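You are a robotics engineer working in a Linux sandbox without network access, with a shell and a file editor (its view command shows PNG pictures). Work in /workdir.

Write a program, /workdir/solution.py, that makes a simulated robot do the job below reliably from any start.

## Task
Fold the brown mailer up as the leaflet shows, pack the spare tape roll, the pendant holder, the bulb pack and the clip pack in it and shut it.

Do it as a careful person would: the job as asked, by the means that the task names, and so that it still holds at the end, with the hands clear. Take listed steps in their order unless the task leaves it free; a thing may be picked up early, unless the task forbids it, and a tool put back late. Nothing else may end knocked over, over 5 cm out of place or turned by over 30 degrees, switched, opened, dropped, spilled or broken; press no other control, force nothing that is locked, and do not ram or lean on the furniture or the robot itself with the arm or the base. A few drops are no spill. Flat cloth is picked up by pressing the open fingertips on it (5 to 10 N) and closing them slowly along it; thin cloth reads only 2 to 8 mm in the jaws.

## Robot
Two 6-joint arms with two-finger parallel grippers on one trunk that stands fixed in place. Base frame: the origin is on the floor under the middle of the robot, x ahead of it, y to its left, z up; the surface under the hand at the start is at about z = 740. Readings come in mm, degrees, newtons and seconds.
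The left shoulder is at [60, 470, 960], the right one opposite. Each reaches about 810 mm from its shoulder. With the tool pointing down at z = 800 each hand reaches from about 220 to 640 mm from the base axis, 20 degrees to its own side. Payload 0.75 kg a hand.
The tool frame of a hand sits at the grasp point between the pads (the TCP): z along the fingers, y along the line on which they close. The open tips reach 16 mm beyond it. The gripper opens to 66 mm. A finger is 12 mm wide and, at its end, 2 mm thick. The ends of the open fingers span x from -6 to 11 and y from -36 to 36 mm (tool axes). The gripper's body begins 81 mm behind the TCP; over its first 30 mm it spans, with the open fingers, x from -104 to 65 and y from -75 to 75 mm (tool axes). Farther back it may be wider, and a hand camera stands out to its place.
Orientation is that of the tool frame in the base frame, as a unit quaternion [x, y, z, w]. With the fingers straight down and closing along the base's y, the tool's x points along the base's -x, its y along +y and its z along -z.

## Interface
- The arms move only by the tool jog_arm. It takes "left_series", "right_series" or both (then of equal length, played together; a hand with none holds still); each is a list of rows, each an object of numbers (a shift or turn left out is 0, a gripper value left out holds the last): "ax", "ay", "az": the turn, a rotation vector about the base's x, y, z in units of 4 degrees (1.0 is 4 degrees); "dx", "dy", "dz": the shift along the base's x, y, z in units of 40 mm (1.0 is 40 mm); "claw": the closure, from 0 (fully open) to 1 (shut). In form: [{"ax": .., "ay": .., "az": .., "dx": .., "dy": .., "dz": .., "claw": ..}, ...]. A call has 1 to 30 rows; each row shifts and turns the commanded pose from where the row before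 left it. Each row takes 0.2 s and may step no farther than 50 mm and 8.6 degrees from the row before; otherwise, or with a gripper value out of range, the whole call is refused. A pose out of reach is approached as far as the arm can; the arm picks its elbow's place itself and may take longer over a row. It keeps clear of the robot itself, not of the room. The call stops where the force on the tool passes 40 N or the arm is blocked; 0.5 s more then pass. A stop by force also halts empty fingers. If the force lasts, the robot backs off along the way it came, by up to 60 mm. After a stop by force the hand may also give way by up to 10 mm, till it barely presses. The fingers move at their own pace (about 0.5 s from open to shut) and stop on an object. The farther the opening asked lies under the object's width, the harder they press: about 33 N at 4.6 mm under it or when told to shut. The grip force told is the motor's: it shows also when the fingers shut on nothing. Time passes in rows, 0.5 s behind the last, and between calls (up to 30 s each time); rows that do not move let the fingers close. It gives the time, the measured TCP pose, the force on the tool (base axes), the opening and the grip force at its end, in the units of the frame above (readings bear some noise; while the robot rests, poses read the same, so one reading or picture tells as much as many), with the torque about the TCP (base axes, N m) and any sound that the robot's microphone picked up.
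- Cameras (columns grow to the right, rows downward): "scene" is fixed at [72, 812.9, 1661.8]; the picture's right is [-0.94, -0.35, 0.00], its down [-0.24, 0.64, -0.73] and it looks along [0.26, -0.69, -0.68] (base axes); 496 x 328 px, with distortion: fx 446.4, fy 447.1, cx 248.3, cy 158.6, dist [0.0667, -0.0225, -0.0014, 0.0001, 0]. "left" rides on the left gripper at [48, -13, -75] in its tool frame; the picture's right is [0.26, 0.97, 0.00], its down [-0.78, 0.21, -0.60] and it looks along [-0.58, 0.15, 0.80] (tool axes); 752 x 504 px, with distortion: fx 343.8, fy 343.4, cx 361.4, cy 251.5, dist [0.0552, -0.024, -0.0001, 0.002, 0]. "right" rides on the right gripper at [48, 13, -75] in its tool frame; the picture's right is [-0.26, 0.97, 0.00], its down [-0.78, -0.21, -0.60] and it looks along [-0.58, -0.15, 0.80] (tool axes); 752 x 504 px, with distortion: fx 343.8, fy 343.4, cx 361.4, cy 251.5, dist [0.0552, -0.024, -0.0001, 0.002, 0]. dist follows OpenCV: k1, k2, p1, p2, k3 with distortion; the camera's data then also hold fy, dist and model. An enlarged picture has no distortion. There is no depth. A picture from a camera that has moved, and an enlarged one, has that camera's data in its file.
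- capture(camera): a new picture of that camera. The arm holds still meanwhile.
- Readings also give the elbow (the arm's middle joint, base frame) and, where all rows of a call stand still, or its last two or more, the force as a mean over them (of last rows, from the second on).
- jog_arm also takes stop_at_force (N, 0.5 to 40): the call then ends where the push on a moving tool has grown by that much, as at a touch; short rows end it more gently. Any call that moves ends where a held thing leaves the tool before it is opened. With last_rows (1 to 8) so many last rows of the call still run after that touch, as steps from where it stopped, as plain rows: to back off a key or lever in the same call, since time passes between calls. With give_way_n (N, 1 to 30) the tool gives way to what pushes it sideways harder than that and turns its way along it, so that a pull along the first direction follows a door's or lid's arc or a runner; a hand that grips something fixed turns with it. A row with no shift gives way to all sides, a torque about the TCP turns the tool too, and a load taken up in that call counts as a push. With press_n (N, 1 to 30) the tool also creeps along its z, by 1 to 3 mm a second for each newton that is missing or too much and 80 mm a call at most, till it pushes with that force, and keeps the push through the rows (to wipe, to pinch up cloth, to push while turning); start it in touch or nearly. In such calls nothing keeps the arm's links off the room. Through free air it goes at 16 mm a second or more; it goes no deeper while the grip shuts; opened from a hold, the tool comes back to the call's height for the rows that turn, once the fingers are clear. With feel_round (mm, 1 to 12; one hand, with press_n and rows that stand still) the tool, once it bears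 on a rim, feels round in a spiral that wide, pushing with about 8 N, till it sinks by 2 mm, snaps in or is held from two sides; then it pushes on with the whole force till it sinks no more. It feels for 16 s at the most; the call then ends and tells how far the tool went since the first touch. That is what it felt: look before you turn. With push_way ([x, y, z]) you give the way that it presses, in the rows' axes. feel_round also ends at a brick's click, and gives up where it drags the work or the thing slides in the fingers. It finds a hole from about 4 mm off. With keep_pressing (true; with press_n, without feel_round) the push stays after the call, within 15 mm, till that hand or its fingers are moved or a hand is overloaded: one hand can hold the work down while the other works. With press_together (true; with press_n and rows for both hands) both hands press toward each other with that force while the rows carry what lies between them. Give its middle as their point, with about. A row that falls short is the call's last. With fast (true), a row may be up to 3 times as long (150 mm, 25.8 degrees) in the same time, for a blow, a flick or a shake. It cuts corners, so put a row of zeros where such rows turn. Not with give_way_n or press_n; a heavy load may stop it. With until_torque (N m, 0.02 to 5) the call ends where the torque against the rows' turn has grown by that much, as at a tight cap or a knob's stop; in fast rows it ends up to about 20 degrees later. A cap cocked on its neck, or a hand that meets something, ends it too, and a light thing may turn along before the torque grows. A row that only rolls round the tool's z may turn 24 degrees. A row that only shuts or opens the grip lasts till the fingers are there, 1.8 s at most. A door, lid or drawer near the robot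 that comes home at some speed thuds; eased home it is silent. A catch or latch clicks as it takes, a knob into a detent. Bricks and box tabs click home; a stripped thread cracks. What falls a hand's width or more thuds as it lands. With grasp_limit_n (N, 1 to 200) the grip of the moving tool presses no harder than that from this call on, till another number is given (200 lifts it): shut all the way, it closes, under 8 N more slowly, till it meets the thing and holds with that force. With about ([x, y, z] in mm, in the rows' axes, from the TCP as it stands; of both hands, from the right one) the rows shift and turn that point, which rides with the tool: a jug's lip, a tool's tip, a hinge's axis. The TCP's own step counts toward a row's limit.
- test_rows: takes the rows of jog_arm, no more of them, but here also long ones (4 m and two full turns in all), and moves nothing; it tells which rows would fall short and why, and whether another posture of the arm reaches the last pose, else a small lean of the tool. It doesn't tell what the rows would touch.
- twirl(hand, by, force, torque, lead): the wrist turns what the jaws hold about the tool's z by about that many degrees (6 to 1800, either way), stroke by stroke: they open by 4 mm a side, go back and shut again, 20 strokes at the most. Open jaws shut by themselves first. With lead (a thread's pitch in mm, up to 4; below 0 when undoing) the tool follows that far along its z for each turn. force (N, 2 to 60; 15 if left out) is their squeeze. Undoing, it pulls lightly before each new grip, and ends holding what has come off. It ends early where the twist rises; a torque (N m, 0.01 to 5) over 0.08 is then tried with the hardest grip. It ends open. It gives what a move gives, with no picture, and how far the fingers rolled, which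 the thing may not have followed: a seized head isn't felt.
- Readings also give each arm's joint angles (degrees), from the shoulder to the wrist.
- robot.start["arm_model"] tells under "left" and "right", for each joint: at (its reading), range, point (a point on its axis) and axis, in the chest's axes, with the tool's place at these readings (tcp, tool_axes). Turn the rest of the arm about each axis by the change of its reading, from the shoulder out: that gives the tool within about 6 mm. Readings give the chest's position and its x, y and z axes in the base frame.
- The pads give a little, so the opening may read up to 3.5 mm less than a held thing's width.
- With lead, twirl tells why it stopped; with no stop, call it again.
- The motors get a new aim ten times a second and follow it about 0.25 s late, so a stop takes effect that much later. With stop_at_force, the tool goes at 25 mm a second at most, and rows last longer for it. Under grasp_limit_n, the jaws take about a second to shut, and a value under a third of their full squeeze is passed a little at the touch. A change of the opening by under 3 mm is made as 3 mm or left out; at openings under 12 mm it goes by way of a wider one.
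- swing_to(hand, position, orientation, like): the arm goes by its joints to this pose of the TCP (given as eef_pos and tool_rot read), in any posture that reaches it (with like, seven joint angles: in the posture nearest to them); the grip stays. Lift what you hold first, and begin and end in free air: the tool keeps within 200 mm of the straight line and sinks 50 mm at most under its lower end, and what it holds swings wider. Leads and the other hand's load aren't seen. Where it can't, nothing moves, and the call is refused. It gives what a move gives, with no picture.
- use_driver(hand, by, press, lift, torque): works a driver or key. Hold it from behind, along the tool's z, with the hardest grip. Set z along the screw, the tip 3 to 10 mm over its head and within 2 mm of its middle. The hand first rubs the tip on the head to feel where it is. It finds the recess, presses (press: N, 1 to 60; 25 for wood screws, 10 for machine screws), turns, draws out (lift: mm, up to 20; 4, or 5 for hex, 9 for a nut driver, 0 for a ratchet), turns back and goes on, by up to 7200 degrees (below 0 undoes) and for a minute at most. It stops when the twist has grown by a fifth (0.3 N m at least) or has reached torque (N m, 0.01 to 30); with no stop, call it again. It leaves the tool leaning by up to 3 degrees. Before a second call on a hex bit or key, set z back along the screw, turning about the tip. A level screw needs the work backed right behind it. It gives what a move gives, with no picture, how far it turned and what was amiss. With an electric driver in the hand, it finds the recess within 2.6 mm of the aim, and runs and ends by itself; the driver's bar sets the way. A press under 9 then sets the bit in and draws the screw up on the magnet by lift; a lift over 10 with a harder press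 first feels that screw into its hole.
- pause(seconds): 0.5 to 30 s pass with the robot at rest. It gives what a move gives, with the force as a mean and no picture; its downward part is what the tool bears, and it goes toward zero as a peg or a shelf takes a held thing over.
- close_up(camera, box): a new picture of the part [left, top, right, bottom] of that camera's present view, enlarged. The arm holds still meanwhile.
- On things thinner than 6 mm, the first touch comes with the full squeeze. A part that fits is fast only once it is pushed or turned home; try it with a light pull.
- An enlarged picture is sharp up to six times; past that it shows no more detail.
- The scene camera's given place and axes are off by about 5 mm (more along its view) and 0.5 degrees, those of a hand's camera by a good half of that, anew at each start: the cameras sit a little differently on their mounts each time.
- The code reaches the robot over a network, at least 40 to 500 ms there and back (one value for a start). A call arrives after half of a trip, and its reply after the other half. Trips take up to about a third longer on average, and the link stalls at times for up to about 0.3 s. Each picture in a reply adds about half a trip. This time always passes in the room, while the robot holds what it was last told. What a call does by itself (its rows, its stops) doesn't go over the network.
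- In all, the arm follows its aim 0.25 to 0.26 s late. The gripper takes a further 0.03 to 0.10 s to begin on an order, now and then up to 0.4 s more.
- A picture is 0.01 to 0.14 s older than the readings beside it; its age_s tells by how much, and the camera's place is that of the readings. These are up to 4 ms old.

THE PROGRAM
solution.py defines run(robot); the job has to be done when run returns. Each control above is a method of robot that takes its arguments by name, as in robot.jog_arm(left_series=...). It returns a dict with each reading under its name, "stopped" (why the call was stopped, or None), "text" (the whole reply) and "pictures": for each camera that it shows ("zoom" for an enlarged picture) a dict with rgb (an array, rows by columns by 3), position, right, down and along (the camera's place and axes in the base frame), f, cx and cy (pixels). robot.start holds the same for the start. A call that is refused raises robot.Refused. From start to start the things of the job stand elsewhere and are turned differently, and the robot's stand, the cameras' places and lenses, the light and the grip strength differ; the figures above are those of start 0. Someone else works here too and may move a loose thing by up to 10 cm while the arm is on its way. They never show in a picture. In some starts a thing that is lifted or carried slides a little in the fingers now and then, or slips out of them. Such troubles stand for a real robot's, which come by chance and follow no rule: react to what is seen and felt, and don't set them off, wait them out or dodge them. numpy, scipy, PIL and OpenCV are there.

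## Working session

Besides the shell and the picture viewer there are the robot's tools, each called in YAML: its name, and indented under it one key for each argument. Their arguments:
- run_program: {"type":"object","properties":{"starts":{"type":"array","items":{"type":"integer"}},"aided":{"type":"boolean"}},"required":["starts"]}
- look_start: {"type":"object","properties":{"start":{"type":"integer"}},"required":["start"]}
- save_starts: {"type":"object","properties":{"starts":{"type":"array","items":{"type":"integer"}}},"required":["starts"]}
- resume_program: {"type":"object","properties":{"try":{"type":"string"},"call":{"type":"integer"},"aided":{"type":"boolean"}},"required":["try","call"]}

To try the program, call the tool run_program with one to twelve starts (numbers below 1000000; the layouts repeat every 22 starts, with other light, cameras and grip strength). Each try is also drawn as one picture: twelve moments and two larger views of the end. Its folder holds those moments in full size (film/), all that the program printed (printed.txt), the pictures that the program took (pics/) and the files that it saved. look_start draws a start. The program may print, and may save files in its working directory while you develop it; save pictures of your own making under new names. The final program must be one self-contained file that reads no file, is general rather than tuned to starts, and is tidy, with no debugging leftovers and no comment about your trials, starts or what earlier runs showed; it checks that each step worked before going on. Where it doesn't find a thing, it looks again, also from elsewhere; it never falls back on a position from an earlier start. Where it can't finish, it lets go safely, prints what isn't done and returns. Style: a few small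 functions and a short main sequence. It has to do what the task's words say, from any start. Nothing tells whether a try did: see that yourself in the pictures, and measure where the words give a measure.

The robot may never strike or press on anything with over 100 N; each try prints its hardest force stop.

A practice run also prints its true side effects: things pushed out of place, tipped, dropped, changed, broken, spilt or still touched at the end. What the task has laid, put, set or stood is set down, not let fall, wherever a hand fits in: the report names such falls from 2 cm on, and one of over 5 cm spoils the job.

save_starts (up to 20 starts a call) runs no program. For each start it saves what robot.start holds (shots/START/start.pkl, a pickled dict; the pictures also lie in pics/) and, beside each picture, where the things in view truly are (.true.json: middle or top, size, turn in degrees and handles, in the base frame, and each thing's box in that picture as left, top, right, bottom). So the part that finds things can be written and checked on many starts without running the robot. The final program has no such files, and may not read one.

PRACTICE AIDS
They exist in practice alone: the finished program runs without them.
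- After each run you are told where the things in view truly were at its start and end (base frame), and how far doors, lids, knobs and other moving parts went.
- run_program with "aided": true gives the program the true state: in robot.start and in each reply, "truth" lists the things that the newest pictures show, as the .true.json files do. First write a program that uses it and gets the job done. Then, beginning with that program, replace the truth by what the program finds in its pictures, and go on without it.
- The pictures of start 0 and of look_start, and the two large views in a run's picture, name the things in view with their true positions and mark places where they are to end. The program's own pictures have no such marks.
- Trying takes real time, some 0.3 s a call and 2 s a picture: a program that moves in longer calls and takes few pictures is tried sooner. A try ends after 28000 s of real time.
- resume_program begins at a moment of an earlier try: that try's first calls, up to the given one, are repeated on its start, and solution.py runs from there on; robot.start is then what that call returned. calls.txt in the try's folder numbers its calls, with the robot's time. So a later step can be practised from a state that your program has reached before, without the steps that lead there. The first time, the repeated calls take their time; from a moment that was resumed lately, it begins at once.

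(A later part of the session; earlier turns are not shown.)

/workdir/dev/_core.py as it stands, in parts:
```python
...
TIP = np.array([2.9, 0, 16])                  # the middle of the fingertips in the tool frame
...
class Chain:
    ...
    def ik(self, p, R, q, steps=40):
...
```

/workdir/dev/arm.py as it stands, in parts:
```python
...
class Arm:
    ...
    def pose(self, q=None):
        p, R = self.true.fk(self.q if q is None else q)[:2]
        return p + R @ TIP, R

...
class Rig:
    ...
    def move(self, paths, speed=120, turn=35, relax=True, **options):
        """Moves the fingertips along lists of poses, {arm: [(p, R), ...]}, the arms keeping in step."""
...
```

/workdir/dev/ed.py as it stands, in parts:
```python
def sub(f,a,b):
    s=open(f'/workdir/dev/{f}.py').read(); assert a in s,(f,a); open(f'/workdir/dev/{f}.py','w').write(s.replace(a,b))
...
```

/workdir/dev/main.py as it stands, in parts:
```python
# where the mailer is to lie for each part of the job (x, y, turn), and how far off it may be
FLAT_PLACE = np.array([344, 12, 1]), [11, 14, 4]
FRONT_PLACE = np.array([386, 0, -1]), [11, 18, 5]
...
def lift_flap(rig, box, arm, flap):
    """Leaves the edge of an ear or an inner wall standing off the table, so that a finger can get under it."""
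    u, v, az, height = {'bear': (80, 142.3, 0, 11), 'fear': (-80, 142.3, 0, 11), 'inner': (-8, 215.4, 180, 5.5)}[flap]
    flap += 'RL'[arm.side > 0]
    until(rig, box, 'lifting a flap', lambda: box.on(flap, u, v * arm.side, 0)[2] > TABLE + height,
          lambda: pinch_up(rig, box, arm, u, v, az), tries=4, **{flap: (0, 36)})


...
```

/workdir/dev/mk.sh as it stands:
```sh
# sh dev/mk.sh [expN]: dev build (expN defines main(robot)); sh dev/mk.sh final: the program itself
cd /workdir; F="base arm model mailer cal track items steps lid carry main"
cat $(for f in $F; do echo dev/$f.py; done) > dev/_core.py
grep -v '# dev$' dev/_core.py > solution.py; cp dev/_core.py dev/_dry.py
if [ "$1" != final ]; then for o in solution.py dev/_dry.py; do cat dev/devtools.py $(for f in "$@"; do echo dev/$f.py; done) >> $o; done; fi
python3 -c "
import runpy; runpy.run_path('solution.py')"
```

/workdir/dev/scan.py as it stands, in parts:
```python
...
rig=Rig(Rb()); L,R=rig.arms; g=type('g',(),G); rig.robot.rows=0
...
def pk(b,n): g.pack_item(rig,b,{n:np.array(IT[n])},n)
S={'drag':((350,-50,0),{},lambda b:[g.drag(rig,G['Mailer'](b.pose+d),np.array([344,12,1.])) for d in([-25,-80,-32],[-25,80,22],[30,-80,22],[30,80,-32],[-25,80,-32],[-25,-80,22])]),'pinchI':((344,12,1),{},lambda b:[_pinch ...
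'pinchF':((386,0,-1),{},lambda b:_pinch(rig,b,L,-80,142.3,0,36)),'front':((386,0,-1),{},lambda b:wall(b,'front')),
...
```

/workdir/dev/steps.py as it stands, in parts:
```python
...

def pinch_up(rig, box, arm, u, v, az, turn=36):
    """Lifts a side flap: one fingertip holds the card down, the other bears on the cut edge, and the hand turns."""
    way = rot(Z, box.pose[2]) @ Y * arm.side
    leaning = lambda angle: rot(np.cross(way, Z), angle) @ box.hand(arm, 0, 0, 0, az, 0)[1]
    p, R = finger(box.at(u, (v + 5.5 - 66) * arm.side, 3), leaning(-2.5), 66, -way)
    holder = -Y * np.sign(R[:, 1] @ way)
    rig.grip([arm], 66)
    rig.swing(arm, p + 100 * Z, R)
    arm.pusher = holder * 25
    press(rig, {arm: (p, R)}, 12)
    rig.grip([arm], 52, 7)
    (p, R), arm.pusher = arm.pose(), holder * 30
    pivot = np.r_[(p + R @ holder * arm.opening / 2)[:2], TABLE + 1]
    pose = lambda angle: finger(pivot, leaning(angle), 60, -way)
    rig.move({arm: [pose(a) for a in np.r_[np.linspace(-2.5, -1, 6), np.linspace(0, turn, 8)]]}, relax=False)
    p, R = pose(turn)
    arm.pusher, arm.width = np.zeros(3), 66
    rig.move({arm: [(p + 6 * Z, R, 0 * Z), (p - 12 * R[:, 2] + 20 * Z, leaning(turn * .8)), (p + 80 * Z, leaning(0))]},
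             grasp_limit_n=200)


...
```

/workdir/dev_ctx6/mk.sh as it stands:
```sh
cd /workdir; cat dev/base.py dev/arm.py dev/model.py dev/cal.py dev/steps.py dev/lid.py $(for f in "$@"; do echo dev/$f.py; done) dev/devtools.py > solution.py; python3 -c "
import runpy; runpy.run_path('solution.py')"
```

```bash
cd /workdir; cat dev/base.py dev/arm.py dev/model.py dev/mailer.py
```

```text
import re
from contextlib import suppress

import cv2
import numpy as np
from scipy.spatial.transform import Rotation as Rot
from scipy.optimize import least_squares
from scipy.ndimage import map_coordinates, gaussian_filter

X, Y, Z = np.eye(3)
TABLE = 740.0
TIP = np.array([2.9, 0, 16])                  # the middle of the fingertips in the tool frame
JOINTS = [0, 1, 3, 4, 5, 6]                   # the six joints that move, among the seven read
FRICTION = np.array([.18, 1.05, .5, .22, .3, .3])   # dead band of each joint, degrees
STIFFNESS = np.array([43, 265, 227, 10.4, 37, 10.4])  # of each joint, N m a radian


def unit(v):
    v = np.asarray(v, float)
    return v / np.linalg.norm(v)


def rotv(v):
    return Rot.from_rotvec(v).as_matrix()


def logr(R):
    return Rot.from_matrix(R).as_rotvec()


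def rot(axis, deg):
    return cv2.Rodrigues(unit(axis) * np.radians(deg))[0]


def frame(z, x):
    z = unit(z)
    x = unit(np.asarray(x, float) - np.dot(x, z) * z)
    return np.column_stack([x, np.cross(z, x), z])


def aim(az, tilt, roll=0):
    """Tool pointing down, leaning by tilt towards azimuth az; at roll 0 its camera is underneath."""
    return rot(Z, az) @ rot(Y, -tilt) @ np.diag([-1., 1, -1]) @ rot(Z, roll)


class Chain:
    """Kinematics of one arm; err holds joint offsets, a base shift, two link stretches and a base tilt."""

    def __init__(self, model, chest, err=np.zeros(13)):
        self.err, self.at = err, np.array(model['at'])[JOINTS] - err[:6]
        self.range = np.array(model['range'])[JOINTS]
        pts = np.vstack([np.array(model['point'])[JOINTS], model['tcp']]) + chest + err[6:9]
        pts[2:] += err[9] * unit(pts[2] - pts[1])
        pts[4:] += err[10] * unit(pts[4] - pts[2])
        tilt = rotv(np.radians([*err[11:], 0]))
        pts = (pts - pts[0]) @ tilt.T + pts[0]
        self.points, self.tcp = pts[:6], pts[6]
        self.axes = np.array([tilt @ unit(model['axis'][i]) for i in JOINTS])
        u, _, v = np.linalg.svd(np.array(model['tool_axes']).T)
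        self.R = tilt @ u @ v

    def fk(self, q):
        R, t, pts, axes = np.eye(3), np.zeros(3), [], []
        for p, a, Ri in zip(self.points, self.axes, rotv(self.axes * np.radians(q - self.at)[:, None])):
            pts.append(R @ p + t)
            axes.append(R @ a)
            t = t + R @ (p - Ri @ p)
            R = R @ Ri
        return R @ self.tcp + t, R @ self.R, np.array(pts), np.array(axes)

    def jac(self, q):
        p, R, pts, axes = self.fk(q)
        return p, R, np.vstack([np.cross(axes, p - pts).T, axes.T])

    def ik(self, p, R, q, steps=40):
        W = np.r_[1, 1, 1, 200, 200, 200]
        for _ in range(steps):
            p0, R0, J = self.jac(q)
            e = np.r_[p - p0, logr(R @ R0.T)] * W
            if np.linalg.norm(e) < 0.03:
                break
            J = J * W[:, None]
            d = np.linalg.solve(J.T @ J + 25 * np.eye(6), J.T @ e)
            d *= min(1, 0.35 / np.abs(d).max())
            q = np.clip(q + np.degrees(d), self.range[:, 0] + 2, self.range[:, 1] - 2)
        return q, np.linalg.norm(e)

    def posture(self, p, R, flip=False):
        """Joint values for a pose, worked out afresh: elbow up, wrist bent down (or, with flip, over)."""
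        pts, q = self.points, self.at.copy()
        wrist = p - R[:, 2] * np.linalg.norm(self.tcp - pts[4]) - pts[1]
        old = pts[4] - pts[1]
        q[0] += np.degrees(np.arctan2(wrist[1], wrist[0]) - np.arctan2(old[1], old[0])) * self.axes[0][2]
        a, b = np.linalg.norm(pts[2] - pts[1]), np.linalg.norm(pts[4] - pts[2])
        angles = []
        for w in (wrist, old):
            c = np.clip(np.linalg.norm(w), 60, a + b - 1)
            angles.append((np.arctan2(w[2], np.hypot(*w[:2])) + np.arccos((a * a + c * c - b * b) / (2 * a * c)),
                           np.arccos((a * a + b * b - c * c) / (2 * a * b))))
        q[1:3] -= np.degrees(np.subtract(*angles))
        q[3:] = 0
        _, R0, _, axes = self.fk(q)
        B = frame(axes[3], np.cross(axes[4], axes[3]))
        w = Rot.from_matrix(B.T @ R @ R0.T @ B).as_euler('ZYZ', degrees=True)
        if flip:
            w = np.array([w[0] + 180, -w[1], w[2] + 180])
        q[3:] = (w * [1, 1, np.sign(axes[3] @ axes[5])] + 180) % 360 - 180
        return q

    def sag(self, q):
        """How far the weight of the arm pulls each joint off its command, degrees."""
        p, R, pts, axes = self.fk(q)
        masses = [(0.8, (pts[1] + pts[2]) / 2), (0.55, (pts[2] + pts[3]) / 2), (0.4, (pts[3] + pts[4]) / 2),
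                  (0.1, pts[4]), (0.7, p - R[:, 2] * 115)]
        moment = [sum(m * 9.81e-3 * (c - pts[j]) for m, c in masses[max(j - 1, 0):]) for j in range(6)]
        load = np.sum(np.cross(moment, -Z) * axes, 1)
        return np.array([0, .18, .12, .6, .4, 0]) * load


class Failed(Exception):
    """A step that could not be done."""


class Unreachable(Failed):
    """A move that was not even begun."""


class Arm:
    """One arm, moved in true (calibrated) coordinates; poses are those of the fingertips' middle."""

    def __init__(self, name, start):
        self.name, self.side = name, 1 if name == 'left' else -1
        self.model, self.chest = start['arm_model'][name], np.array(start['chest position'])
        self.nominal = self.true = Chain(self.model, self.chest)
        self.mount = np.zeros(6)
        self.width = 66.0
        self.push, self.pusher = np.zeros(3), np.zeros(3)
        self.read(start)
        self.cmd, self.goal, self.lean = np.r_[self.q, 66], self.q.copy(), np.zeros(6)

    def read(self, reply):
        get = lambda key: np.array(reply[f'{self.name}_{key}'], float)
        self.read_p, self.read_R = get('eef_pos'), Rot.from_quat(get('tool_rot')).as_matrix()
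        q = get('joint angles')[JOINTS]
        p, R, J = self.nominal.jac(q)
        J = J[:3] * np.radians(1)
        self.q = q + np.linalg.solve(J.T @ J + 9 * np.eye(6), J.T @ (self.read_p - p))
        self.opening, self.force = float(get('opening')), get('force')

    def halt(self):
        self.goal, self.cmd, self.push = self.q.copy(), np.r_[self.q - self.true.sag(self.q), self.width], np.zeros(3)

    def pose(self, q=None):
        p, R = self.true.fk(self.q if q is None else q)[:2]
        return p + R @ TIP, R

    def pressing(self):
        return self.push[2] < -8

    def follows(self, within, trouble):
        """Makes sure that the fingertips are about where they should be."""
        if np.linalg.norm(self.pose()[0] - self.pose(self.goal)[0]) > within:
            raise Failed(trouble)

    def solve(self, p, R, q=None):
        q, miss = self.true.ik(p - R @ TIP, R, self.goal if q is None else q)
        if miss > 1.5:
            raise Unreachable(f'the {self.name} hand cannot reach {np.round(p)}')
        return q

    def line(self, poses, speed, turn):
        """Joints, force and opening for rows of 0.2 s along straight lines through poses (p, R[, force[, opening]])."""
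        (p0, R0), rest, q = self.pose(self.goal), np.r_[self.push, self.width], self.goal
        out = [np.r_[q, rest]]
        for p, R, *more in poses:
            w, new = logr(R @ R0.T), np.r_[(*more, rest[len(np.r_[(*more, [])]):])]
            n = max(1, int(np.ceil(max(np.linalg.norm(p - p0) / speed, np.degrees(np.linalg.norm(w)) / turn) * 5)))
            for t in np.arange(1, n + 1) / n:
                q = self.solve(p0 + (p - p0) * t, rotv(w * t) @ R0, q)
                out.append(np.r_[q, rest + (new - rest) * t])
            p0, R0, rest = p, R, new
        return np.array(out)

    def commands(self, path, relax):
        """Commands that lead each joint by its friction, sag and load, and at last rest in the dead band."""
        out = []
        for point in path:
            q, self.push, self.width = point[:6], point[6:9], point[9]
            step, self.goal = q - self.goal, q
            self.lean = np.where(np.abs(step) > 0.02, np.sign(step), self.lean)
            out.append(np.r_[q + FRICTION * self.lean - self.true.sag(q) + self.strain(q), self.width])
        if relax:
            out += [out[-1], out[-1] - np.r_[FRICTION * self.lean, 0]]
            self.lean = np.zeros(6)
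        return out

    def strain(self, q):
        """How far the commands must lead for the fingertips to exert the force self.push."""
        p, R, J = self.true.jac(q)
        return np.degrees(J.T @ np.r_[self.push, np.cross(R @ (TIP + self.pusher), self.push)] / 1000 / STIFFNESS)

    def row(self, cmd):
        (p0, R0), (p1, R1) = self.nominal.fk(self.cmd[:6])[:2], self.nominal.fk(cmd[:6])[:2]
        values = np.r_[(p1 - p0) / 40, np.degrees(logr(R1 @ R0.T)) / 4, np.clip(1 - cmd[6] / 66, 0, 1)]
        self.cmd = cmd
        return dict(zip(('dx', 'dy', 'dz', 'ax', 'ay', 'az', 'claw'), map(float, values)))

    def step_size(self, a, b):
        (p0, R0), (p1, R1) = self.nominal.fk(a[:6])[:2], self.nominal.fk(b[:6])[:2]
        return max(np.linalg.norm(p1 - p0) / 48, np.degrees(np.linalg.norm(logr(R1 @ R0.T))) / 8.3)


class Rig:
    """Both arms and the cameras."""
    clicks = 0

    def __init__(self, robot):
        self.robot = robot
        self.left, self.right = Arm('left', robot.start), Arm('right', robot.start)
        self.arms = self.working = (self.left, self.right)

    def call(self, tool, **args):
        reply = getattr(self.robot, tool)(**args)
        self.clicks += str(reply.get('heard')).count('click')
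        if 'left_eef_pos' in reply:
            for arm in self.arms:
                arm.read(reply)
        return reply

    def swing(self, arm, p, R, flip=False):
        """A joint move through free air."""
        q = arm.solve(p, R, arm.nominal.posture(p - R @ TIP, R, flip))
        self.command(arm, q + FRICTION * np.sign(q - arm.q) - arm.true.sag(q))
        arm.goal, arm.lean, arm.push = q, np.zeros(6), np.zeros(3)

    def command(self, arm, joints):
        """Sets the arm's command outright."""
        p, R = arm.nominal.fk(joints)[:2]
        for _ in range(3):
            try:
                reply = self.call('swing_to', hand=arm.name, position=p.tolist(), like=np.insert(joints, 2, 0).tolist(),
                                  orientation=Rot.from_matrix(R).as_quat().tolist())
            except self.robot.Refused as why:
                raise Unreachable(f'no way for the {arm.name} arm to {np.round(p)}: {why}')
            if 'left the tool' not in (reply['stopped'] or ''):
                break
        arm.cmd = np.r_[joints, arm.cmd[6]]
        if reply['stopped']:
            arm.halt()
            raise Failed(f'the {arm.name} arm was stopped: {reply["stopped"]}')

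    def resume(self, arm, joints):
        """Takes a move up again after a stop, which has set the command to the measured pose."""
        try:
            self.command(arm, joints)
        except Unreachable:
            arm.cmd = np.r_[arm.q, arm.cmd[6]]

    def play(self, cmds, **options):
        """Sends joint commands, one list an arm, as rows. Card slipping from between the fingers is no reason to stop."""
        todo = [{arm: c[min(k, len(c) - 1)] for arm, c in cmds.items()} for k in range(max(map(len, cmds.values())))]
        while todo:
            rows, done = {arm: [] for arm in cmds}, []
            for k, aims in enumerate(todo):
                parts = int(max(arm.step_size(arm.cmd, c) for arm, c in aims.items()) * 1.05) + 1
                if len(done) + parts > 30:
                    break
                done += [k + 1] * parts
                for arm, c in aims.items():
                    rows[arm] += [arm.row(q) for q in np.linspace(arm.cmd, c, parts + 1)[1:]]
            reply = self.call('jog_arm', **{arm.name + '_series': r for arm, r in rows.items()}, **options)
            why = reply['stopped'] or ('out of reach' if 'out of reach' in reply['text'] else '')
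            if 'left the tool' in why:
                done = done[:int(re.search(r'row (\d+)', why)[1])]
                for arm, c in todo[done[-1] - 1].items():
                    self.resume(arm, c[:6])
            elif why:
                for arm in cmds:
                    arm.halt()
                raise Failed(f'a move was stopped: {why}')
            todo = todo[done[-1]:]

    def move(self, paths, speed=120, turn=35, relax=True, **options):
        """Moves the fingertips along lists of poses, {arm: [(p, R), ...]}, the arms keeping in step."""
        self.working = tuple(paths)
        lines = {arm: arm.line(poses, speed, turn) for arm, poses in paths.items()}
        n = max(len(q) for q in lines.values())
        for arm, q in lines.items():
            at = np.linspace(0, len(q) - 1, n)[1:]
            lines[arm] = np.column_stack([np.interp(at, np.arange(len(q)), c) for c in q.T])
        return self.play({arm: arm.commands(q, relax) for arm, q in lines.items()}, **options)

    def settle(self, *arms, tol=1.0, tries=4):
        """Works off what friction has left of a move through free air."""
        lead = {(arm, way): 0.8 * FRICTION for arm in arms for way in (1, -1)}
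        for _ in range(tries):
            cmds, ways = {}, {}
            for arm in arms:
                (p, R), (pg, Rg) = arm.pose(), arm.pose(arm.goal)
                if np.linalg.norm(p - pg) > 11:
                    raise Failed(f'the {arm.name} hand is held up')
                if np.linalg.norm(p - pg) > tol or np.linalg.norm(logr(R @ Rg.T)) > 0.012:
                    ways[arm] = np.sign(arm.goal - arm.q) * (np.abs(arm.goal - arm.q) > 0.05)
                    rest = arm.goal - arm.true.sag(arm.goal)
                    push = rest + ways[arm] * np.where(ways[arm] > 0, lead[arm, 1], lead[arm, -1])
                    cmds[arm] = [np.r_[c, arm.width] for c in (push, push, rest)]
            if not cmds:
                break
            self.play(cmds)
            for (arm, way), value in lead.items():
                value += 0.8 * way * (arm.goal - arm.q) * (ways.get(arm, 0) == way)
                np.minimum(value, 1.6 * FRICTION + .6, out=value)

    def grip(self, arms, opening, limit=200):
        for arm in arms:
            arm.width = opening
        self.play({arm: [np.r_[arm.cmd[:6], opening]] for arm in arms}, grasp_limit_n=limit)

    def picture(self, camera):
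        """A picture with its camera put where it truly is."""
        pic = dict(self.call('capture', camera=camera)['pictures'][camera])
        axes = np.column_stack([pic['right'], pic['down'], pic['along']])
        if camera == 'scene':
            pic['p'], pic['R'] = pic['position'], axes
        else:
            arm = getattr(self, camera)
            pic['q'], pic['on_tool'] = arm.q.copy(), (arm.read_R.T @ (pic['position'] - arm.read_p), arm.read_R.T @ axes)
            pic['p'], pic['R'] = hand_camera(arm.true, arm.mount, pic)
        return pic


def hand_camera(chain, mount, pic):
    p, R = chain.fk(pic['q'])[:2]
    return p + R @ (pic['on_tool'][0] + mount[:3]), R @ rotv(mount[3:] / 300) @ pic['on_tool'][1]


def project(pic, P, pose=None):
    p, R = pose or (pic['p'], pic['R'])
    c = (np.asarray(P, float) - p) @ R
    z = np.maximum(c[..., 2], 1e-3)
    x, y = np.clip(c[..., 0] / z, -1.6, 1.6), np.clip(c[..., 1] / z, -1.6, 1.6)
    k = pic.get('dist')
    if k is not None:
        r2 = x * x + y * y
        g = 1 + k[0] * r2 + k[1] * r2 * r2
        x, y = x * g + 2 * k[2] * x * y + k[3] * (r2 + 2 * x * x), y * g + k[2] * (r2 + 2 * y * y) + 2 * k[3] * x * y
    return np.stack([pic['f'] * x + pic['cx'], pic.get('fy', pic['f']) * y + pic['cy']], -1)
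TABLE=740.0
def mirror(pts): return [(u,-v) for u,v in pts[::-1]]
def both(pts): return pts+mirror(pts)
def blank_panels():
    """name -> (parent, hinge point, outward direction, outline) in the flat blank's frame"""
    notch=[(-114.5+10.5*np.sin(a),10.5*np.cos(a)) for a in np.linspace(0,np.pi/2,4)[:-1]]
    corner=[(254+22*np.sin(a),56+22*np.cos(a)) for a in np.linspace(0,np.pi/2,5)]
    P={'base':(None,(0,0),(1,0),both([(-56.5,93.4),(56.5,93.4)])),
       'front':('base',(-56.5,0),(-1,0),both(notch[::-1]+[(-114.5,91),(-56.5,91)])+[(-104,0)]),
       'back':('base',(56.5,0),(1,0),both([(56.5,91),(114.5,91)])),
       'lid':('back',(114.5,0),(1,0),both([(114.5,83.3),(225.5,83.3)])),
       'tuck':('lid',(224.2,0),(1,0),both([(224.2,78)]+corner))}
    ear=[(59.7,90),(59.7,138.5),(63.5,142.3),(97.3,142.3),(111,117.5),(112.7,90)]
    wing=[(117.5,82.1),(119,90),(122.5,98),(128,105.5),(135,113),(148,123),(163,132),(201.5,132),(218.5,82.1)]
    for s,n in ((1,'L'),(-1,'R')):
        side=(lambda p:p) if s>0 else mirror
        P['outer'+n]=('base',(0,93.4*s),(0,s),side([(-56.5,93.4),(-58,101),(-58,152.7),(58,152.7),(58,101),(56.5,93.4)]))
        P['top'+n]=('outer'+n,(0,151.4*s),(0,s),side([(-54,151.4),(-54,158.4),(54,158.4),(54,151.4)]))
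        tab=[(17.5,215.4),(19.5,218.4),(37.5,218.4),(39.5,215.4)]
        P['inner'+n]=('top'+n,(0,158.4*s),(0,s),side([(-54,158.4),(-51,215.4)]+[(-u,v) for u,v in tab[::-1]]+tab+[(51,215.4),(54,158.4)]))
        P['bear'+n]=('back',(0,90*s),(0,s),side(ear))
        P['fear'+n]=('front',(0,90*s),(0,s),side([(-u,v) for u,v in ear[::-1]]))
        P['wing'+n]=('lid',(0,82.1*s),(0,s),side(wing))
    return P
PANELS=blank_panels()


class Mailer:
    """Where the mailer lies and how far its creases are bent; v, az and roll are given as for the left arm."""

    def __init__(self, pose, angles=()):
        self.pose, self.angles = np.array(pose, float), {**dict.fromkeys(PANELS, 0.0), **dict(angles)}

    def moved(self, by, **bent):
        return Mailer(self.pose + by, {**self.angles, **bent})

    def at(self, u, v, z):
        return on_table(self.pose, np.array([[u, v]], float), TABLE + z)[0]

    def way(self, u, v, z=0):
        return rot(Z, self.pose[2]) @ [u, v, z]

    def frames(self, **bent):
        """For each panel, the turn and shift that take its flat (u, v, height over the card's middle) into the room."""
        out = {'base': (rot(Z, self.pose[2]), self.at(0, 0, 1.5))}
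        for name, (parent, hinge, way, _) in PANELS.items():
            if parent:
                (R, t), a = out[parent], np.r_[hinge, 0]
                turn = rot(np.cross(np.r_[way, 0], Z), bent.get(name, self.angles[name]))
                out[name] = R @ turn, t + R @ (a - turn @ a)
        return out

    def on(self, panel, u, v, h, **bent):
        R, t = self.frames(**bent)[panel]
        return R @ [u, v, h] + t

    def local(self, p):
        return rot(Z, -self.pose[2]) @ (p - self.at(0, 0, 0))

    def hand(self, arm, u, v, z, az, tilt, roll=0):
        return self.at(u, v * arm.side, z), aim(az * arm.side + self.pose[2], tilt, roll * arm.side)
```

```bash
cd /workdir; cat dev/lid.py dev/carry.py dev/fake.py
```

```text
def clamp_pose(box, arm, u, v):
    return box.hand(arm, u, v, 104, -90, 53)


def fold_wing(rig, box, arm, r=38):
    """Pushes a wing round with one finger, the other being behind the lid, and squeezes it flat on the lid."""
    wing = 'wing' + 'RL'[arm.side > 0]
    back = box.local(box.on('lid', 167, 0, 0))[0]

    def pose(angle, gap=1.5):
        turn, shift = box.frames(**{wing: angle})[wing]
        u, v, _ = box.local(turn @ [177, (82.1 + r) * arm.side, -gap] + shift)
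        opening = max(back + np.interp(angle, [100, 150], [8, 2]) - u, 8)
        box.angles[wing] = angle  # dev
        force = turn[:, 2] * moment(101, angle) / r * np.interp(angle, [120, 150], [1, 0])
        return *clamp_pose(box, arm, u + opening / 2, abs(v)), force, opening

    rig.grip([arm], 8, 200)
    p, R, *_ = pose(0, 26)
    rig.swing(arm, p - 60 * R[:, 2], R)
    rig.move({arm: [(p, R), pose(0, 12), pose(15, 5)] + [pose(a) for a in np.linspace(30, 90, 5)]}, speed=60, relax=False)
    rig.move({arm: [pose(a) for a in np.linspace(105, 150, 4)]}, speed=50, relax=False)
    rig.move({arm: [(*clamp_pose(box, arm, back - 2, 50), 0 * Z, 0)]}, speed=30)
    rig.call('pause', seconds=1)
    p, R = clamp_pose(box, arm, back - 22, 54)
    rig.move({arm: [(p, R, 0 * Z, 66), (p, R), (p - 110 * R[:, 2], R)]})
    box.angles[wing] = 96


def fold_tuck(rig, box, arm, top=118, r=36):
    """Grips the tuck flap by its faces and turns it over its crease."""
    hold = box.frames(back=90, lid=0, tuck=0)['tuck'][0].T @ box.hand(arm, 0, 0, 0, -90, 60, 180)[1]

    def pose(angle, load=0):
        turn, shift = box.frames(tuck=angle)['tuck']
        p = turn @ [224.2 + r, 52 * arm.side, 0] + shift
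        box.angles['tuck'] = angle  # dev
        return p, turn @ hold, unit(box.on('lid', 114.5, 52 * arm.side, 0) - p) * load

    first = box.angles['tuck']
    p, R, _ = pose(first)
    rig.grip([arm], 44, 200)
    rig.swing(arm, p - 70 * R[:, 2], R)
    rig.move({arm: [(p, R)]})
    rig.settle(arm)
    rig.grip([arm], 0)
    rig.move({arm: [pose(a, min(a / 20, 2.5)) for a in np.linspace(first, top, 10)]}, speed=60, relax=False)
    rig.move({arm: [pose(a) for a in np.linspace(top - 10, 60, 5)]}, speed=60)
    rig.grip([arm], 30)
    p, R, _ = pose(60)
    rig.move({arm: [(p - 70 * R[:, 2], R)]})
    box.angles['tuck'] = 59


def pin_side(rig, box, arm):
    """Holds the mailer down by the top of a side wall, with the blunt corners of both fingertips."""
    p, R = touching(*box.hand(arm, 0, 89.5, 62, -90, 62))
    rig.grip([arm], 56, 200)
    rig.swing(arm, p - 50 * R[:, 2] + 40 * Z, R)
    press(rig, {arm: (p, R)}, 9, box.way(0, -1.5 * arm.side))


def shut_lid(rig, box, arm, v=50):
    """Draws the lid down by its tuck flap, bends the flap in between both fingers and pushes the lid home."""
    first, rest = box.angles['lid'], box.angles['tuck']
    ahead = rot(Z, box.pose[2]) @ X
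    hand = lambda tilt, lean=22: rot(np.cross(Z, ahead), -tilt) @ box.hand(arm, 0, 0, 0, -90, lean)[1]

    def pose(lid, tuck, reach=33, opening=None, gap=3.5):
        box.angles.update(lid=lid, tuck=tuck)  # dev
        front, rear = box.on('tuck', 224.2 + reach, v, -gap, lid=lid, tuck=tuck), box.on('lid', 196, v, -3.5, lid=lid)
        span = rear - front
        tilt = max(np.degrees(np.arctan2(span[2], span @ ahead)), 0)
        opening = opening or np.linalg.norm(span)
        panels = box.frames(lid=lid, tuck=tuck)
        force = panels['lid'][0][:, 2] * moment(166, max(lid, 0)) / 90 + panels['tuck'][0][:, 2] * (tuck - rest) / 33
        return *finger(front, hand(tilt, np.interp(lid, [5, 45], [42, 22])), opening, -ahead), force, opening

    rig.grip([arm], 20, 200)
    p, R, *_ = pose(first, rest, 8, 20, 14)
    rig.swing(arm, p + 40 * Z, R)
    rig.move({arm: [(p, R)]})
    rig.settle(arm)
    rig.move({arm: [pose(lid, rest + 2, 10, 20) for lid in np.linspace(first, 49, 6)]}, speed=50, relax=False)
    on_lid = lambda lid, tilt, opening, force: (*finger(box.on('lid', 196, v, -3.5, lid=lid), hand(tilt), opening, ahead), -force * Z, opening)
    for poses in ([pose(50, rest + 8)], [pose(52, 85), pose(54, 100), pose(56, 116)], [pose(63, 116), pose(71, 111)],
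                  [on_lid(72, 20, 50, 2), on_lid(74, 0, 56, 2)], [on_lid(82, 0, 56, 3)], [on_lid(92, 0, 56, 6)]):
        rig.move({arm: poses}, speed=30, relax=False)
        arm.follows(21, 'the lid is caught')
    box.angles.update(lid=90, tuck=90)
    lift(rig, arm, to=130)


LOOKOUTS = ((310, 290, 1050, -8), (430, 270, 1050, -8), (285, 450, 1000, -10), (470, 430, 1000, 0), (380, 110, 1040, -8))
# where each item goes: u, v, lean of the hand, height of the fingertips, width between them
SLOTS = {'tape roll': (23, 32, 28, 6, 49), 'pendant holder': (28, -36, 30, 10, 32),
         'clip pack': (-20, -32, 0, 8, 50), 'bulb pack': (-24, 30, 0, 13, 56)}


def locate(rig, places, names):
    """Searches the table for items with the hands' cameras and notes their places."""
    names = set(names)
    for x, y, z, tilt in LOOKOUTS:
        for arm in rig.arms:
            rig.grip([arm], 66, 200)
            rig.swing(arm, np.array([x, y * arm.side, z]), aim(0, tilt))
            pic = rig.picture(arm.name)
            park(rig, arm)
            for name in list(names):
                pose = find_item(pic, name)
                if pose is not None:
                    places[name] = pose
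                    names.remove(name)
            if not names:
                return
    raise Failed(f'the {" and the ".join(names)} cannot be found')


def take(rig, arm, places, name, hold):
    """Goes to an item, looks again from close by and grips it; hold gives the hand's pose for the item's."""
    rig.grip([arm], 66, 200)
    p, R = hold(places[name])
    rig.swing(arm, p - 95 * R[:, 2], R)
    for _ in range(4):
        rig.move({arm: [(p - 58 * R[:, 2], R)]})
        before, seen = places[name], find_item(rig.picture(arm.name), name)
        if seen is None:
            raise Failed(f'the {name} is not where it was')
        places[name] = seen
        p, R = hold(seen)
        if np.linalg.norm((seen - before)[:2]) < 8:
            break
    rig.move({arm: [(p - 32 * R[:, 2], R)]})
    rig.settle(arm)
    rig.move({arm: [(p, R)]}, speed=60)
    rig.grip([arm], 0, 9)
    carry(rig, arm, name, [(p + 12 * Z, R)])


def carry(rig, arm, name, poses, **pace):
    rig.move({arm: poses}, **pace)
    if arm.opening < 18:
        raise Failed(f'the {name} is not in the grip')


def distance(point, a, b):
    """From a point to the stretch between a and b."""
    return np.linalg.norm(a + (b - a) * np.clip((point - a) @ (b - a) / ((b - a) @ (b - a) + 1e-6), 0, 1) - point)


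def put_aside(rig, places, name, x):
    """Carries an item just above the table to where it is out of the way of the folding."""
    arm = rig.left if places[name][1] > 0 else rig.right
    others, goal = [p[:2] for n, p in places.items() if n != name], np.array([x, 480. * arm.side, 0])
    while any(np.linalg.norm(goal[:2] - p) < 75 for p in others):
        goal[0] += 15

    def hold(pose):
        gap = min((p - pose[:2] for p in others), key=np.linalg.norm, default=[200, 0])
        az = pose[2] if 'pack' in name else np.degrees(np.arctan2(gap[1], gap[0])) * (np.linalg.norm(gap) < 110)
        return np.r_[pose[:2], TABLE + 7], aim((az + 90) % 180 - 90, 0)

    take(rig, arm, places, name, hold)
    p, R = hold(places[name])
    up = Z * (42 if any(distance(q, p[:2], goal[:2]) < 72 for q in others) else 12)
    down = np.r_[goal[:2], TABLE + 7]
    carry(rig, arm, name, [(p + up, R), (down + up, aim(0, 0))])
    rig.move({arm: [(down - Z, aim(0, 0))]}, speed=40)
    rig.grip([arm], 66, 200)
    lift(rig, arm, to=100)
    places[name] = goal


def pack_item(rig, box, places, name):
    """Takes an item and sets it down in its place in the mailer."""
    arm = rig.left if places[name][1] > 0 else rig.right
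    s, (u, v, lean, z, width) = arm.side, SLOTS[name]

    def heading(pose):
        natural = np.degrees(np.arctan2(pose[1] - 470 * s, pose[0] - 60)) + 60 * s
        return natural + s * (((pose[2] + 90 - natural) * s + 45) % 180 - 45) * ('pack' in name)

    over = lambda u, v, h, turn=0: (box.at(u, v, z + h), aim(box.pose[2] + turn, lean, 180))
    take(rig, arm, places, name, lambda pose: (np.r_[pose[:2], TABLE + z], aim(heading(pose), lean, 180)))
    carry(rig, arm, name, [over(u - 10, 330 * s, 14, heading(places[name]) / 2), over(u - 10, 220 * s, 20, 10 * s)])
    carry(rig, arm, name, [over(u - 10, 180 * s, 78), over(u - 10, v, 78), over(u, v, 45)])
    rig.settle(arm)
    carry(rig, arm, name, [over(u, v, 2)], speed=40)
    rig.grip([arm], width + 7, 200)
    rig.move({arm: [over(u, v, 40), over(u - 10, v, 80), over(-40, 200 * s, 110)]})
    del places[name]
"""dry run of solution.py: perfect arms, no pictures; reports table/platform/hand clearances"""
import sys, runpy, numpy as np, pickle, traceback
from scipy.spatial import cKDTree
src=open('/workdir/dev/_dry.py').read(); G={'__name__':'sol'}; exec(compile(src,'solution.py','exec'),G)
def hull(op):
    P=[]
    for d in np.arange(10,96,10):
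        w=6+22*min(d,70)/70; t=min(1.5+20.5*d/50,25)
        P+=[(x+2.9*(d<30),s*(op/2+t),d) for x in(-w,w) for s in(-1,1)]
    P+=[(x,y,d) for x in(-22,22) for y in np.linspace(-75,75,7) for d in(95,122)]
    P+=[(x,y,d) for x in(45,65) for y in(-30,0,30) for d in(85,105)]
    P+=[(x,y,d) for x in(-104,-70,-40) for y in(-22,22) for d in(125,165)]
    P+=[(x,y,d) for x in(-30,30) for y in(-30,30) for d in(150,185,216,245)]
    P=np.array(P,float); P[:,2]=16-P[:,2]; return P
def pts(a,q):
    p,R=a.true.fk(q[:6])[:2]; return p+hull(q[6] if len(q)>6 else a.width)@R.T
worst={}
import cv2
def samp(poly):
    poly=np.float32(poly); lo,hi=poly.min(0),poly.max(0)
    P=[(u,v,0) for u in np.linspace(lo[0],hi[0],int((hi[0]-lo[0])/8)+2) for v in np.linspace(lo[1],hi[1],int((hi[1]-lo[1])/8)+2) if cv2.pointPolygonTest(poly,(float(u),float(v)),True)>-.1]
    return np.array(P+[(*q,0) for q in poly])
SAMP={n:samp(p[3]) for n,p in G['PANELS'].items()}
def check(rig,qs):
    P={a:pts(a,qs.get(a,a.q)) for a in rig.arms}
    fr=[f for f in traceback.extract_stack() if f.filename=='solution.py' and f.name not in ('move','swing','play','grip','settle','carry','press','lift')][-1:]; key='/'.join(f'{f.name}:{f.lineno}' for f in fr)
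    out={'hands':cKDTree(P[rig.left]).query(P[rig.right])[0].min()-25}
    for a in qs:
        out['table'+a.name[0]]=P[a][:,2].min()-742; out['platform'+a.name[0]]=np.maximum(188-P[a][:,0],-1e9).__neg__().clip(None,1e9).__array__()[P[a][:,2]<843].min() if (P[a][:,2]<843).any() else 99
    box=BOX
    if box is not None:
        F=box.frames()
        for a in qs:
            p,R=a.true.fk(qs[a][:6])[:2]; op=qs[a][6]/2 if len(qs[a])>6 else a.width/2
            for n,S in SAMP.items():
                T=((S@F[n][0].T+F[n][1])-p)@R; T[:,2]=16-T[:,2]; T[:,1]=abs(T[:,1])
                for part,lo,hi in (('rail',(-22,-1e3,95),(22,75,122)),('cam',(20,-1e3,82),(65,30,108)),('dummy',(-104,-1e3,125),(-20,22,165)),('body',(-30,-1e3,122),(30,30,245)),('finger',(-24,op,50),(24,op+24,95))):
                    d=np.maximum(np.array(lo)-T,T-np.array(hi)).max(1).min()-4
                    if d<0: out[a.name[0]+part+'-'+n]=d
    for k,v in out.items():
        if v<0: worst[(key,k)]=min(worst.get((key,k),0),round(v))
Rig=G['Rig']
def play(rig,cmds,**o):
    n=max(len(c) for c in cmds.values()); rig.robot.n+=1; rig.robot.rows+=n
    for k in range(n):
        check(rig,{a:c[min(k,len(c)-1)] for a,c in cmds.items()})
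    for a,c in cmds.items(): a.cmd=c[-1]; a.q=a.goal.copy(); a.opening=a.width or 30.
def swing(rig,arm,p,R,flip=False):
    q=arm.solve(p,R,arm.nominal.posture(p-R@G['TIP'],R,flip)); rig.robot.n+=1
    if '-q' in sys.argv: print('swing',arm.name,np.round(q))
    arm.q=arm.goal=q; arm.cmd=np.r_[q,arm.width]; check(rig,{arm:q})
def commands(a,path,relax):
    a.goal=path[-1][:6]; a.push=path[-1][6:9]; a.width=path[-1][9]; return [np.r_[p[:6],p[9]] for p in path]
G['Arm'].commands=commands
Rig.clicks=property(lambda s:2*s.robot.n,lambda s,v:None); Rig.call=lambda *a,**k:{'stopped':None}; Rig.play=play; Rig.swing=swing; Rig.picture=lambda *a,**k:None
BOX=G['Mailer']([342,-2,11.]); G['print']=print
def observe(rig,box,*arms,**r):
    for a in arms or rig.arms: G['watch'](rig,a)
    G['park'](rig,*(arms or rig.arms))
G['observe']=observe; G['prepare']=lambda p:p; G['find_blank']=lambda p:BOX; G['calibrate']=lambda *a:True; G['ckpt']=lambda *a:None
IT={'tape roll':[300,250,0.],'pendant holder':[480,215,0.],'bulb pack':[312,-340,20.],'clip pack':[409,-285,-40.]}
G['find_item']=lambda pic,n,floor=0:np.array((G['_D']['places'] or IT).get(n,IT[n]))
_pinch=G['pinch_up']
def pinch(rig,box,arm,u,v,az,turn=36):
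    _pinch(rig,box,arm,u,v,az,turn); box.angles[('inner' if v>200 else 'bear' if u>0 else 'fear')+'RL'[arm.side>0]]=.575*(turn-13)
G['pinch_up']=pinch
_ears=G['fold_ears']
def ears(rig,box,a,b): _ears(rig,box,a,b); box.angles.update(back=84 if a.side<0 else 90,front=84 if a.side<0 else 90)
G['fold_ears']=ears
_stand=G['stand_wall']
def stand(rig,box,a,w): _stand(rig,box,a,w); box.angles[w]=90
G['stand_wall']=stand
_restore=G['restore']
def restore(*a):
    global BOX
    out=_restore(*a); BOX=out[1]; return out
G['restore']=restore
class Rb:
    n=0;rows=0;start=pickle.load(open('/workdir/shots/13/start.pkl','rb')); truth=[]
    class Refused(Exception): pass
    def pause(s,**k): return {}
rb=Rb()
try: G['main'](rb)
except Exception: print([f'{f.name}:{f.lineno}' for f in traceback.extract_tb(sys.exc_info()[2])][1:],traceback.format_exc().splitlines()[-1])
print('dry ok, rows',rb.rows); by={}
for (k,w),v in worst.items(): by.setdefault(k,[]).append(f'{w}{v}')
for k,v in by.items(): print(' ',k,*v)
```

```bash
cd /workdir; sed -e "s/(344,12,1)/(342,28,1)/g; s/\[344,12,1\.\]/[342,28,1.]/; s/_pinch(rig,b,L,80,142.3,0,36)/[_pinch(rig,b,L,74,142.3,0,int(os.environ.get('T',36)))]/" dev/scan.py | sed '1a import os' > dev/scan2.py; sh dev/mk.sh exp33; python3 dev/scan2.py pinchI pinchB back drag; T=33 python3 dev/scan2.py pinchB;  python3 dev/scan.py pinchI back
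```

```text
        (0, 0, 0)        (-8, -12, -4)    (-8, 12, 4)      (8, -12, -4)     (8, 12, 4)       (8, -12, 4)      (8, 12, -4)      (-8, -12, 4)     (-8, 12, -4)    
pinchI  p35 j1:19 w517   p20 j1:22 w501   p20 j1:18 w525   p36 j1:21 w510   p28 j1:16 w533   p28 j1:20 w513   p36 j1:17 w530   p20 j1:21 w504   p20 j1:19 w522  
pinchB  p99 j1:5 w580    p99 j1:2 w588    p99 j1:10 w562   Xl430 125 759]   p99 j1:8 w572    Xl414 135 759]   p99 j1:6 w579    p99 j1:5 w580    p99 j1:8 w569   
back    p34 j5:13 w538   p27 j1:10 w555   p27 j5:10 w508   p41 j1:6 w569    p32 j5:11 w522   p32 j5:14 w533   p41 j1:9 w558    p27 j5:12 w519   p27 j1:12 w544  
drag    p34 j1:20 w520   p23 j1:17 w531   p36 j1:23 w498   p33 j1:15 w542   p37 j1:21 w508   p37 j1:18 w527   p33 j1:19 w524   p36 j1:20 w517   p23 j1:21 w513  
        (0, 0, 0)        (-8, -12, -4)    (-8, 12, 4)      (8, -12, -4)     (8, 12, 4)       (8, -12, 4)      (8, 12, -4)      (-8, -12, 4)     (-8, 12, -4)    
pinchB  p99 j1:8 w571    p99 j1:6 w580    p99 j1:13 w553   p99 j1:2 w590    p99 j1:10 w563   p99 j1:5 w582    p99 j1:8 w571    p99 j1:8 w572    p99 j1:11 w561  
        (0, 0, 0)        (-8, -12, -4)    (-8, 12, 4)      (8, -12, -4)     (8, 12, 4)       (8, -12, 4)      (8, 12, -4)      (-8, -12, 4)     (-8, 12, -4)    
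pinchI  p37 j1:21 w505   p22 j1:24 w491   p20 j1:20 w512   p38 j1:22 w500   p30 j1:19 w521   p30 j1:22 w501   p38 j1:19 w517   p20 j1:23 w492   p22 j1:21 w509  
back    p36 j1:11 w548   p29 j1:8 w565    p29 j5:11 w517   p43 j1:4 w579    p33 j5:13 w531   p33 j1:13 w542   p43 j1:7 w567    p29 j5:14 w528   p29 j1:10 w553  
```

```bash
cd /workdir; cat > /tmp/e.py <<'E'
import sys; sys.path.insert(0,'/workdir/dev')
from ed import *
sub('main.py',"FLAT_PLACE = np.array([344, 12, 1]), [11, 14, 4]","FLAT_PLACE = np.array([342, 30, 1]), [11, 14, 4]")
sub('main.py',"'bear': (80, 142.3, 0, 11)","'bear': (76, 142.3, 0, 11)")
sub('arm.py',"    def solve(self, p, R, q=None):","""    def reaches(self, p, R):
        return self.true.ik(p - R @ TIP, R, self.goal)[1] < .1

    def solve(self, p, R, q=None):""")
sub('steps.py',"def pinch_up(rig, box, arm, u, v, az, turn=36):","def pinch_up(rig, box, arm, u, v, az):")
sub('steps.py',"    rig.move({arm: [pose(a) for a in np.r_[np.linspace(-2.5, -1, 6)","    turn = next((angle for angle in (36, 34, 32) if arm.reaches(*pose(angle + 1))), 29)\n    rig.move({arm: [pose(a) for a in np.r_[np.linspace(-2.5, -1, 6)")
E
cat dev/ed.py; cd dev; python3 /tmp/e.py; cd ..
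sed -i "s/def pinch(rig,box,arm,u,v,az,turn=36):/def pinch(rig,box,arm,u,v,az,turn=36):/; s/_pinch(rig,box,arm,u,v,az,turn)/_pinch(rig,box,arm,u,v,az)/" dev/fake.py
sed -i -e "s/(344,12,1)/(342,30,1)/g; s/\[344,12,1\.\]/[342,30,1.]/; s/,180,36)/,180)/; s/80,142.3,0,36)/80,142.3,0)/g; s/L,80,142.3/L,76,142.3/" dev/scan.py; rm dev/scan2.py
sh dev/mk.sh exp33; python3 dev/scan.py pinchB pinchF pinchI; python3 dev/fake.py
```

```text
def sub(f,a,b):
    s=open(f'/workdir/dev/{f}.py').read(); assert a in s,(f,a); open(f'/workdir/dev/{f}.py','w').write(s.replace(a,b))
def swap(f,name,new):
    import re
    s=open(f'/workdir/dev/{f}.py').read(); s,n=re.subn(r'^def %s\(.*?(?=\n\n\n\S|\n?\Z)'%name,lambda m:new.strip('\n'),s,flags=re.S|re.M,count=1); assert n,(f,name); open(f'/workdir/dev/{f}.py','w').write(s)
        (0, 0, 0)        (-8, -12, -4)    (-8, 12, 4)      (8, -12, -4)     (8, 12, 4)       (8, -12, 4)      (8, 12, -4)      (-8, -12, 4)     (-8, 12, -4)    
pinchB  p99 j1:5 w579    p99 j1:3 w588    p99 j1:10 w561   Xl432 127 759]   p99 j1:8 w571    Xl416 137 759]   p99 j1:6 w579    p99 j1:5 w580    p99 j1:9 w569   
pinchF  p56 j1:14 w543   p51 j1:14 w545   p40 j1:16 w534   p67 j1:12 w553   p56 j1:15 w542   p56 j1:10 w563   p67 j1:17 w531   p40 j1:12 w556   p51 j1:18 w524  
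pinchI  p35 j1:19 w519   p20 j1:22 w503   p20 j1:18 w526   p36 j1:20 w511   p28 j1:16 w535   p28 j1:20 w515   p36 j1:17 w532   p20 j1:21 w506   p20 j1:18 w523  
lifting a flap: the left hand cannot reach [422. 126. 759.]
lifting a flap: the left hand cannot reach [422. 126. 759.]
lifting a flap: the left hand cannot reach [422. 126. 759.]
lifting a flap: the left hand cannot reach [422. 126. 759.]
folding the back wall: lifting a flap
lifting a flap: the left hand cannot reach [422. 126. 759.]
lifting a flap: the left hand cannot reach [422. 126. 759.]
lifting a flap: the left hand cannot reach [422. 126. 759.]
lifting a flap: the left hand cannot reach [422. 126. 759.]
folding the back wall: lifting a flap
lifting a flap: the left hand cannot reach [422. 126. 759.]
lifting a flap: the left hand cannot reach [422. 126. 759.]
lifting a flap: the left hand cannot reach [422. 126. 759.]
lifting a flap: the left hand cannot reach [422. 126. 759.]
folding the back wall: lifting a flap
lifting a flap: the left hand cannot reach [422. 126. 759.]
lifting a flap: the left hand cannot reach [422. 126. 759.]
lifting a flap: the left hand cannot reach [422. 126. 759.]
lifting a flap: the left hand cannot reach [422. 126. 759.]
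folding the back wall: lifting a flap
Not done: folding the back wall.
dry ok, rows 531Traceback (most recent call last):
  File "/tmp/e.py", line 3, in <module>
    sub('main.py',"FLAT_PLACE = np.array([344, 12, 1]), [11, 14, 4]","FLAT_PLACE = np.array([342, 30, 1]), [11, 14, 4]")
    ~~~^^^^^^^^^^^^^^^^^^^^^^^^^^^^^^^^^^^^^^^^^^^^^^^^^^^^^^^^^^^^^^^^^^^^^^^^^^^^^^^^^^^^^^^^^^^^^^^^^^^^^^^^^^^^^^^^^
  File "/workdir/dev/ed.py", line 2, in sub
    s=open(f'/workdir/dev/{f}.py').read(); assert a in s,(f,a); open(f'/workdir/dev/{f}.py','w').write(s.replace(a,b))
      ~~~~^^^^^^^^^^^^^^^^^^^^^^^^
FileNotFoundError: [Errno 2] No such file or directory: '/workdir/dev/main.py.py'
```

```bash
cd /workdir; sed -i "s/'main.py'/'main'/; s/'arm.py'/'arm'/; s/'steps.py'/'steps'/" /tmp/e.py; python3 /tmp/e.py; sh dev/mk.sh exp33; python3 dev/scan.py pinchB; python3 dev/fake.py | tail -30
```

```text
        (0, 0, 0)        (-8, -12, -4)    (-8, 12, 4)      (8, -12, -4)     (8, 12, 4)       (8, -12, 4)      (8, 12, -4)      (-8, -12, 4)     (-8, 12, -4)    
pinchB  p99 j1:5 w579    p99 j1:5 w582    p99 j1:10 w561   p99 j1:4 w587    p99 j1:8 w571    p99 j1:4 w584    p99 j1:6 w579    p99 j1:5 w580    p99 j1:9 w569   
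FAULT latch
folding the right side: injected
The mailer is folded, packed and shut.
dry ok, rows 1608
  scoop_wall:906 lfinger-bearL-4 lfinger-fearL-4
  crease_wall:954 lfinger-wingL-10 lfinger-lid-5
  crease_wall:957 lfinger-wingL0
  drag:842 lbody-wingL-13 lrail-lid-9 lrail-wingL-9 ldummy-wingL-4 lfinger-wingL-9 lfinger-back-4 lfinger-bearL-4 rrail-wingR-1
  pin:860 rcam-lid-1 rrail-lid-1 rrail-wingR-1
  unpin:865 rcam-lid-1 rrail-lid0 rrail-wingR0 hands-2
  turn_wall:930 lcam-wingL-3
  fold_ear:982 lcam-fearL-2 hands-7 lcam-front-3 lfinger-front-1 lfinger-fearL-1 rcam-front-2 rcam-fearR-1
  fold_ear:985 lfinger-bearL-3 lfinger-fearL-8 rfinger-bearR-4 rfinger-fearR-9
  roll_side:1066 hands-8 lfinger-outerL-1 lfinger-topL-1 rfinger-outerR-1 rfinger-topR-1
  latch_side:1074 hands-4
  latch_side:1075 hands-1 lfinger-outerL-1 rfinger-outerR-1
  latch_side:1077 hands-5 lfinger-outerL-8 lfinger-topL-8 lfinger-innerL-7 lfinger-fearL-5 rfinger-outerR-8 rfinger-topR-8 rfinger-innerR-7 rfinger-fearR-5
  latch_side:1078 hands-5 lfinger-outerL-8 lfinger-topL-8 lfinger-innerL-7 lfinger-fearL-5 rfinger-outerR-8 rfinger-topR-8 rfinger-innerR-7 rfinger-fearR-5
  latch_side:1079 hands-5 lfinger-fearL-1 rfinger-fearR-1
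  latch_side:1082 hands-5
  latch_side:1083 hands-5
  let_go:809 hands-6 rfinger-innerR-5
  back_off:815 hands-1 rfinger-innerR-3
  pack_item:1311 lfinger-topL-2 lfinger-innerL-2 rfinger-topR-2 rfinger-innerR-2
  pack_item:1312 lfinger-topL-2 lfinger-innerL-2
  hold_side:1109 lfinger-outerL-2 lfinger-topL0 lfinger-innerL0 rfinger-outerR-2 rfinger-topR0 rfinger-innerR0
  fold_wing:1144 rfinger-lid-2 rfinger-wingR-2 lfinger-lid-2 lfinger-wingL-2
  fold_wing:1145 rfinger-lid-6 rfinger-wingR-6 lfinger-lid-6 lfinger-wingL-6
```

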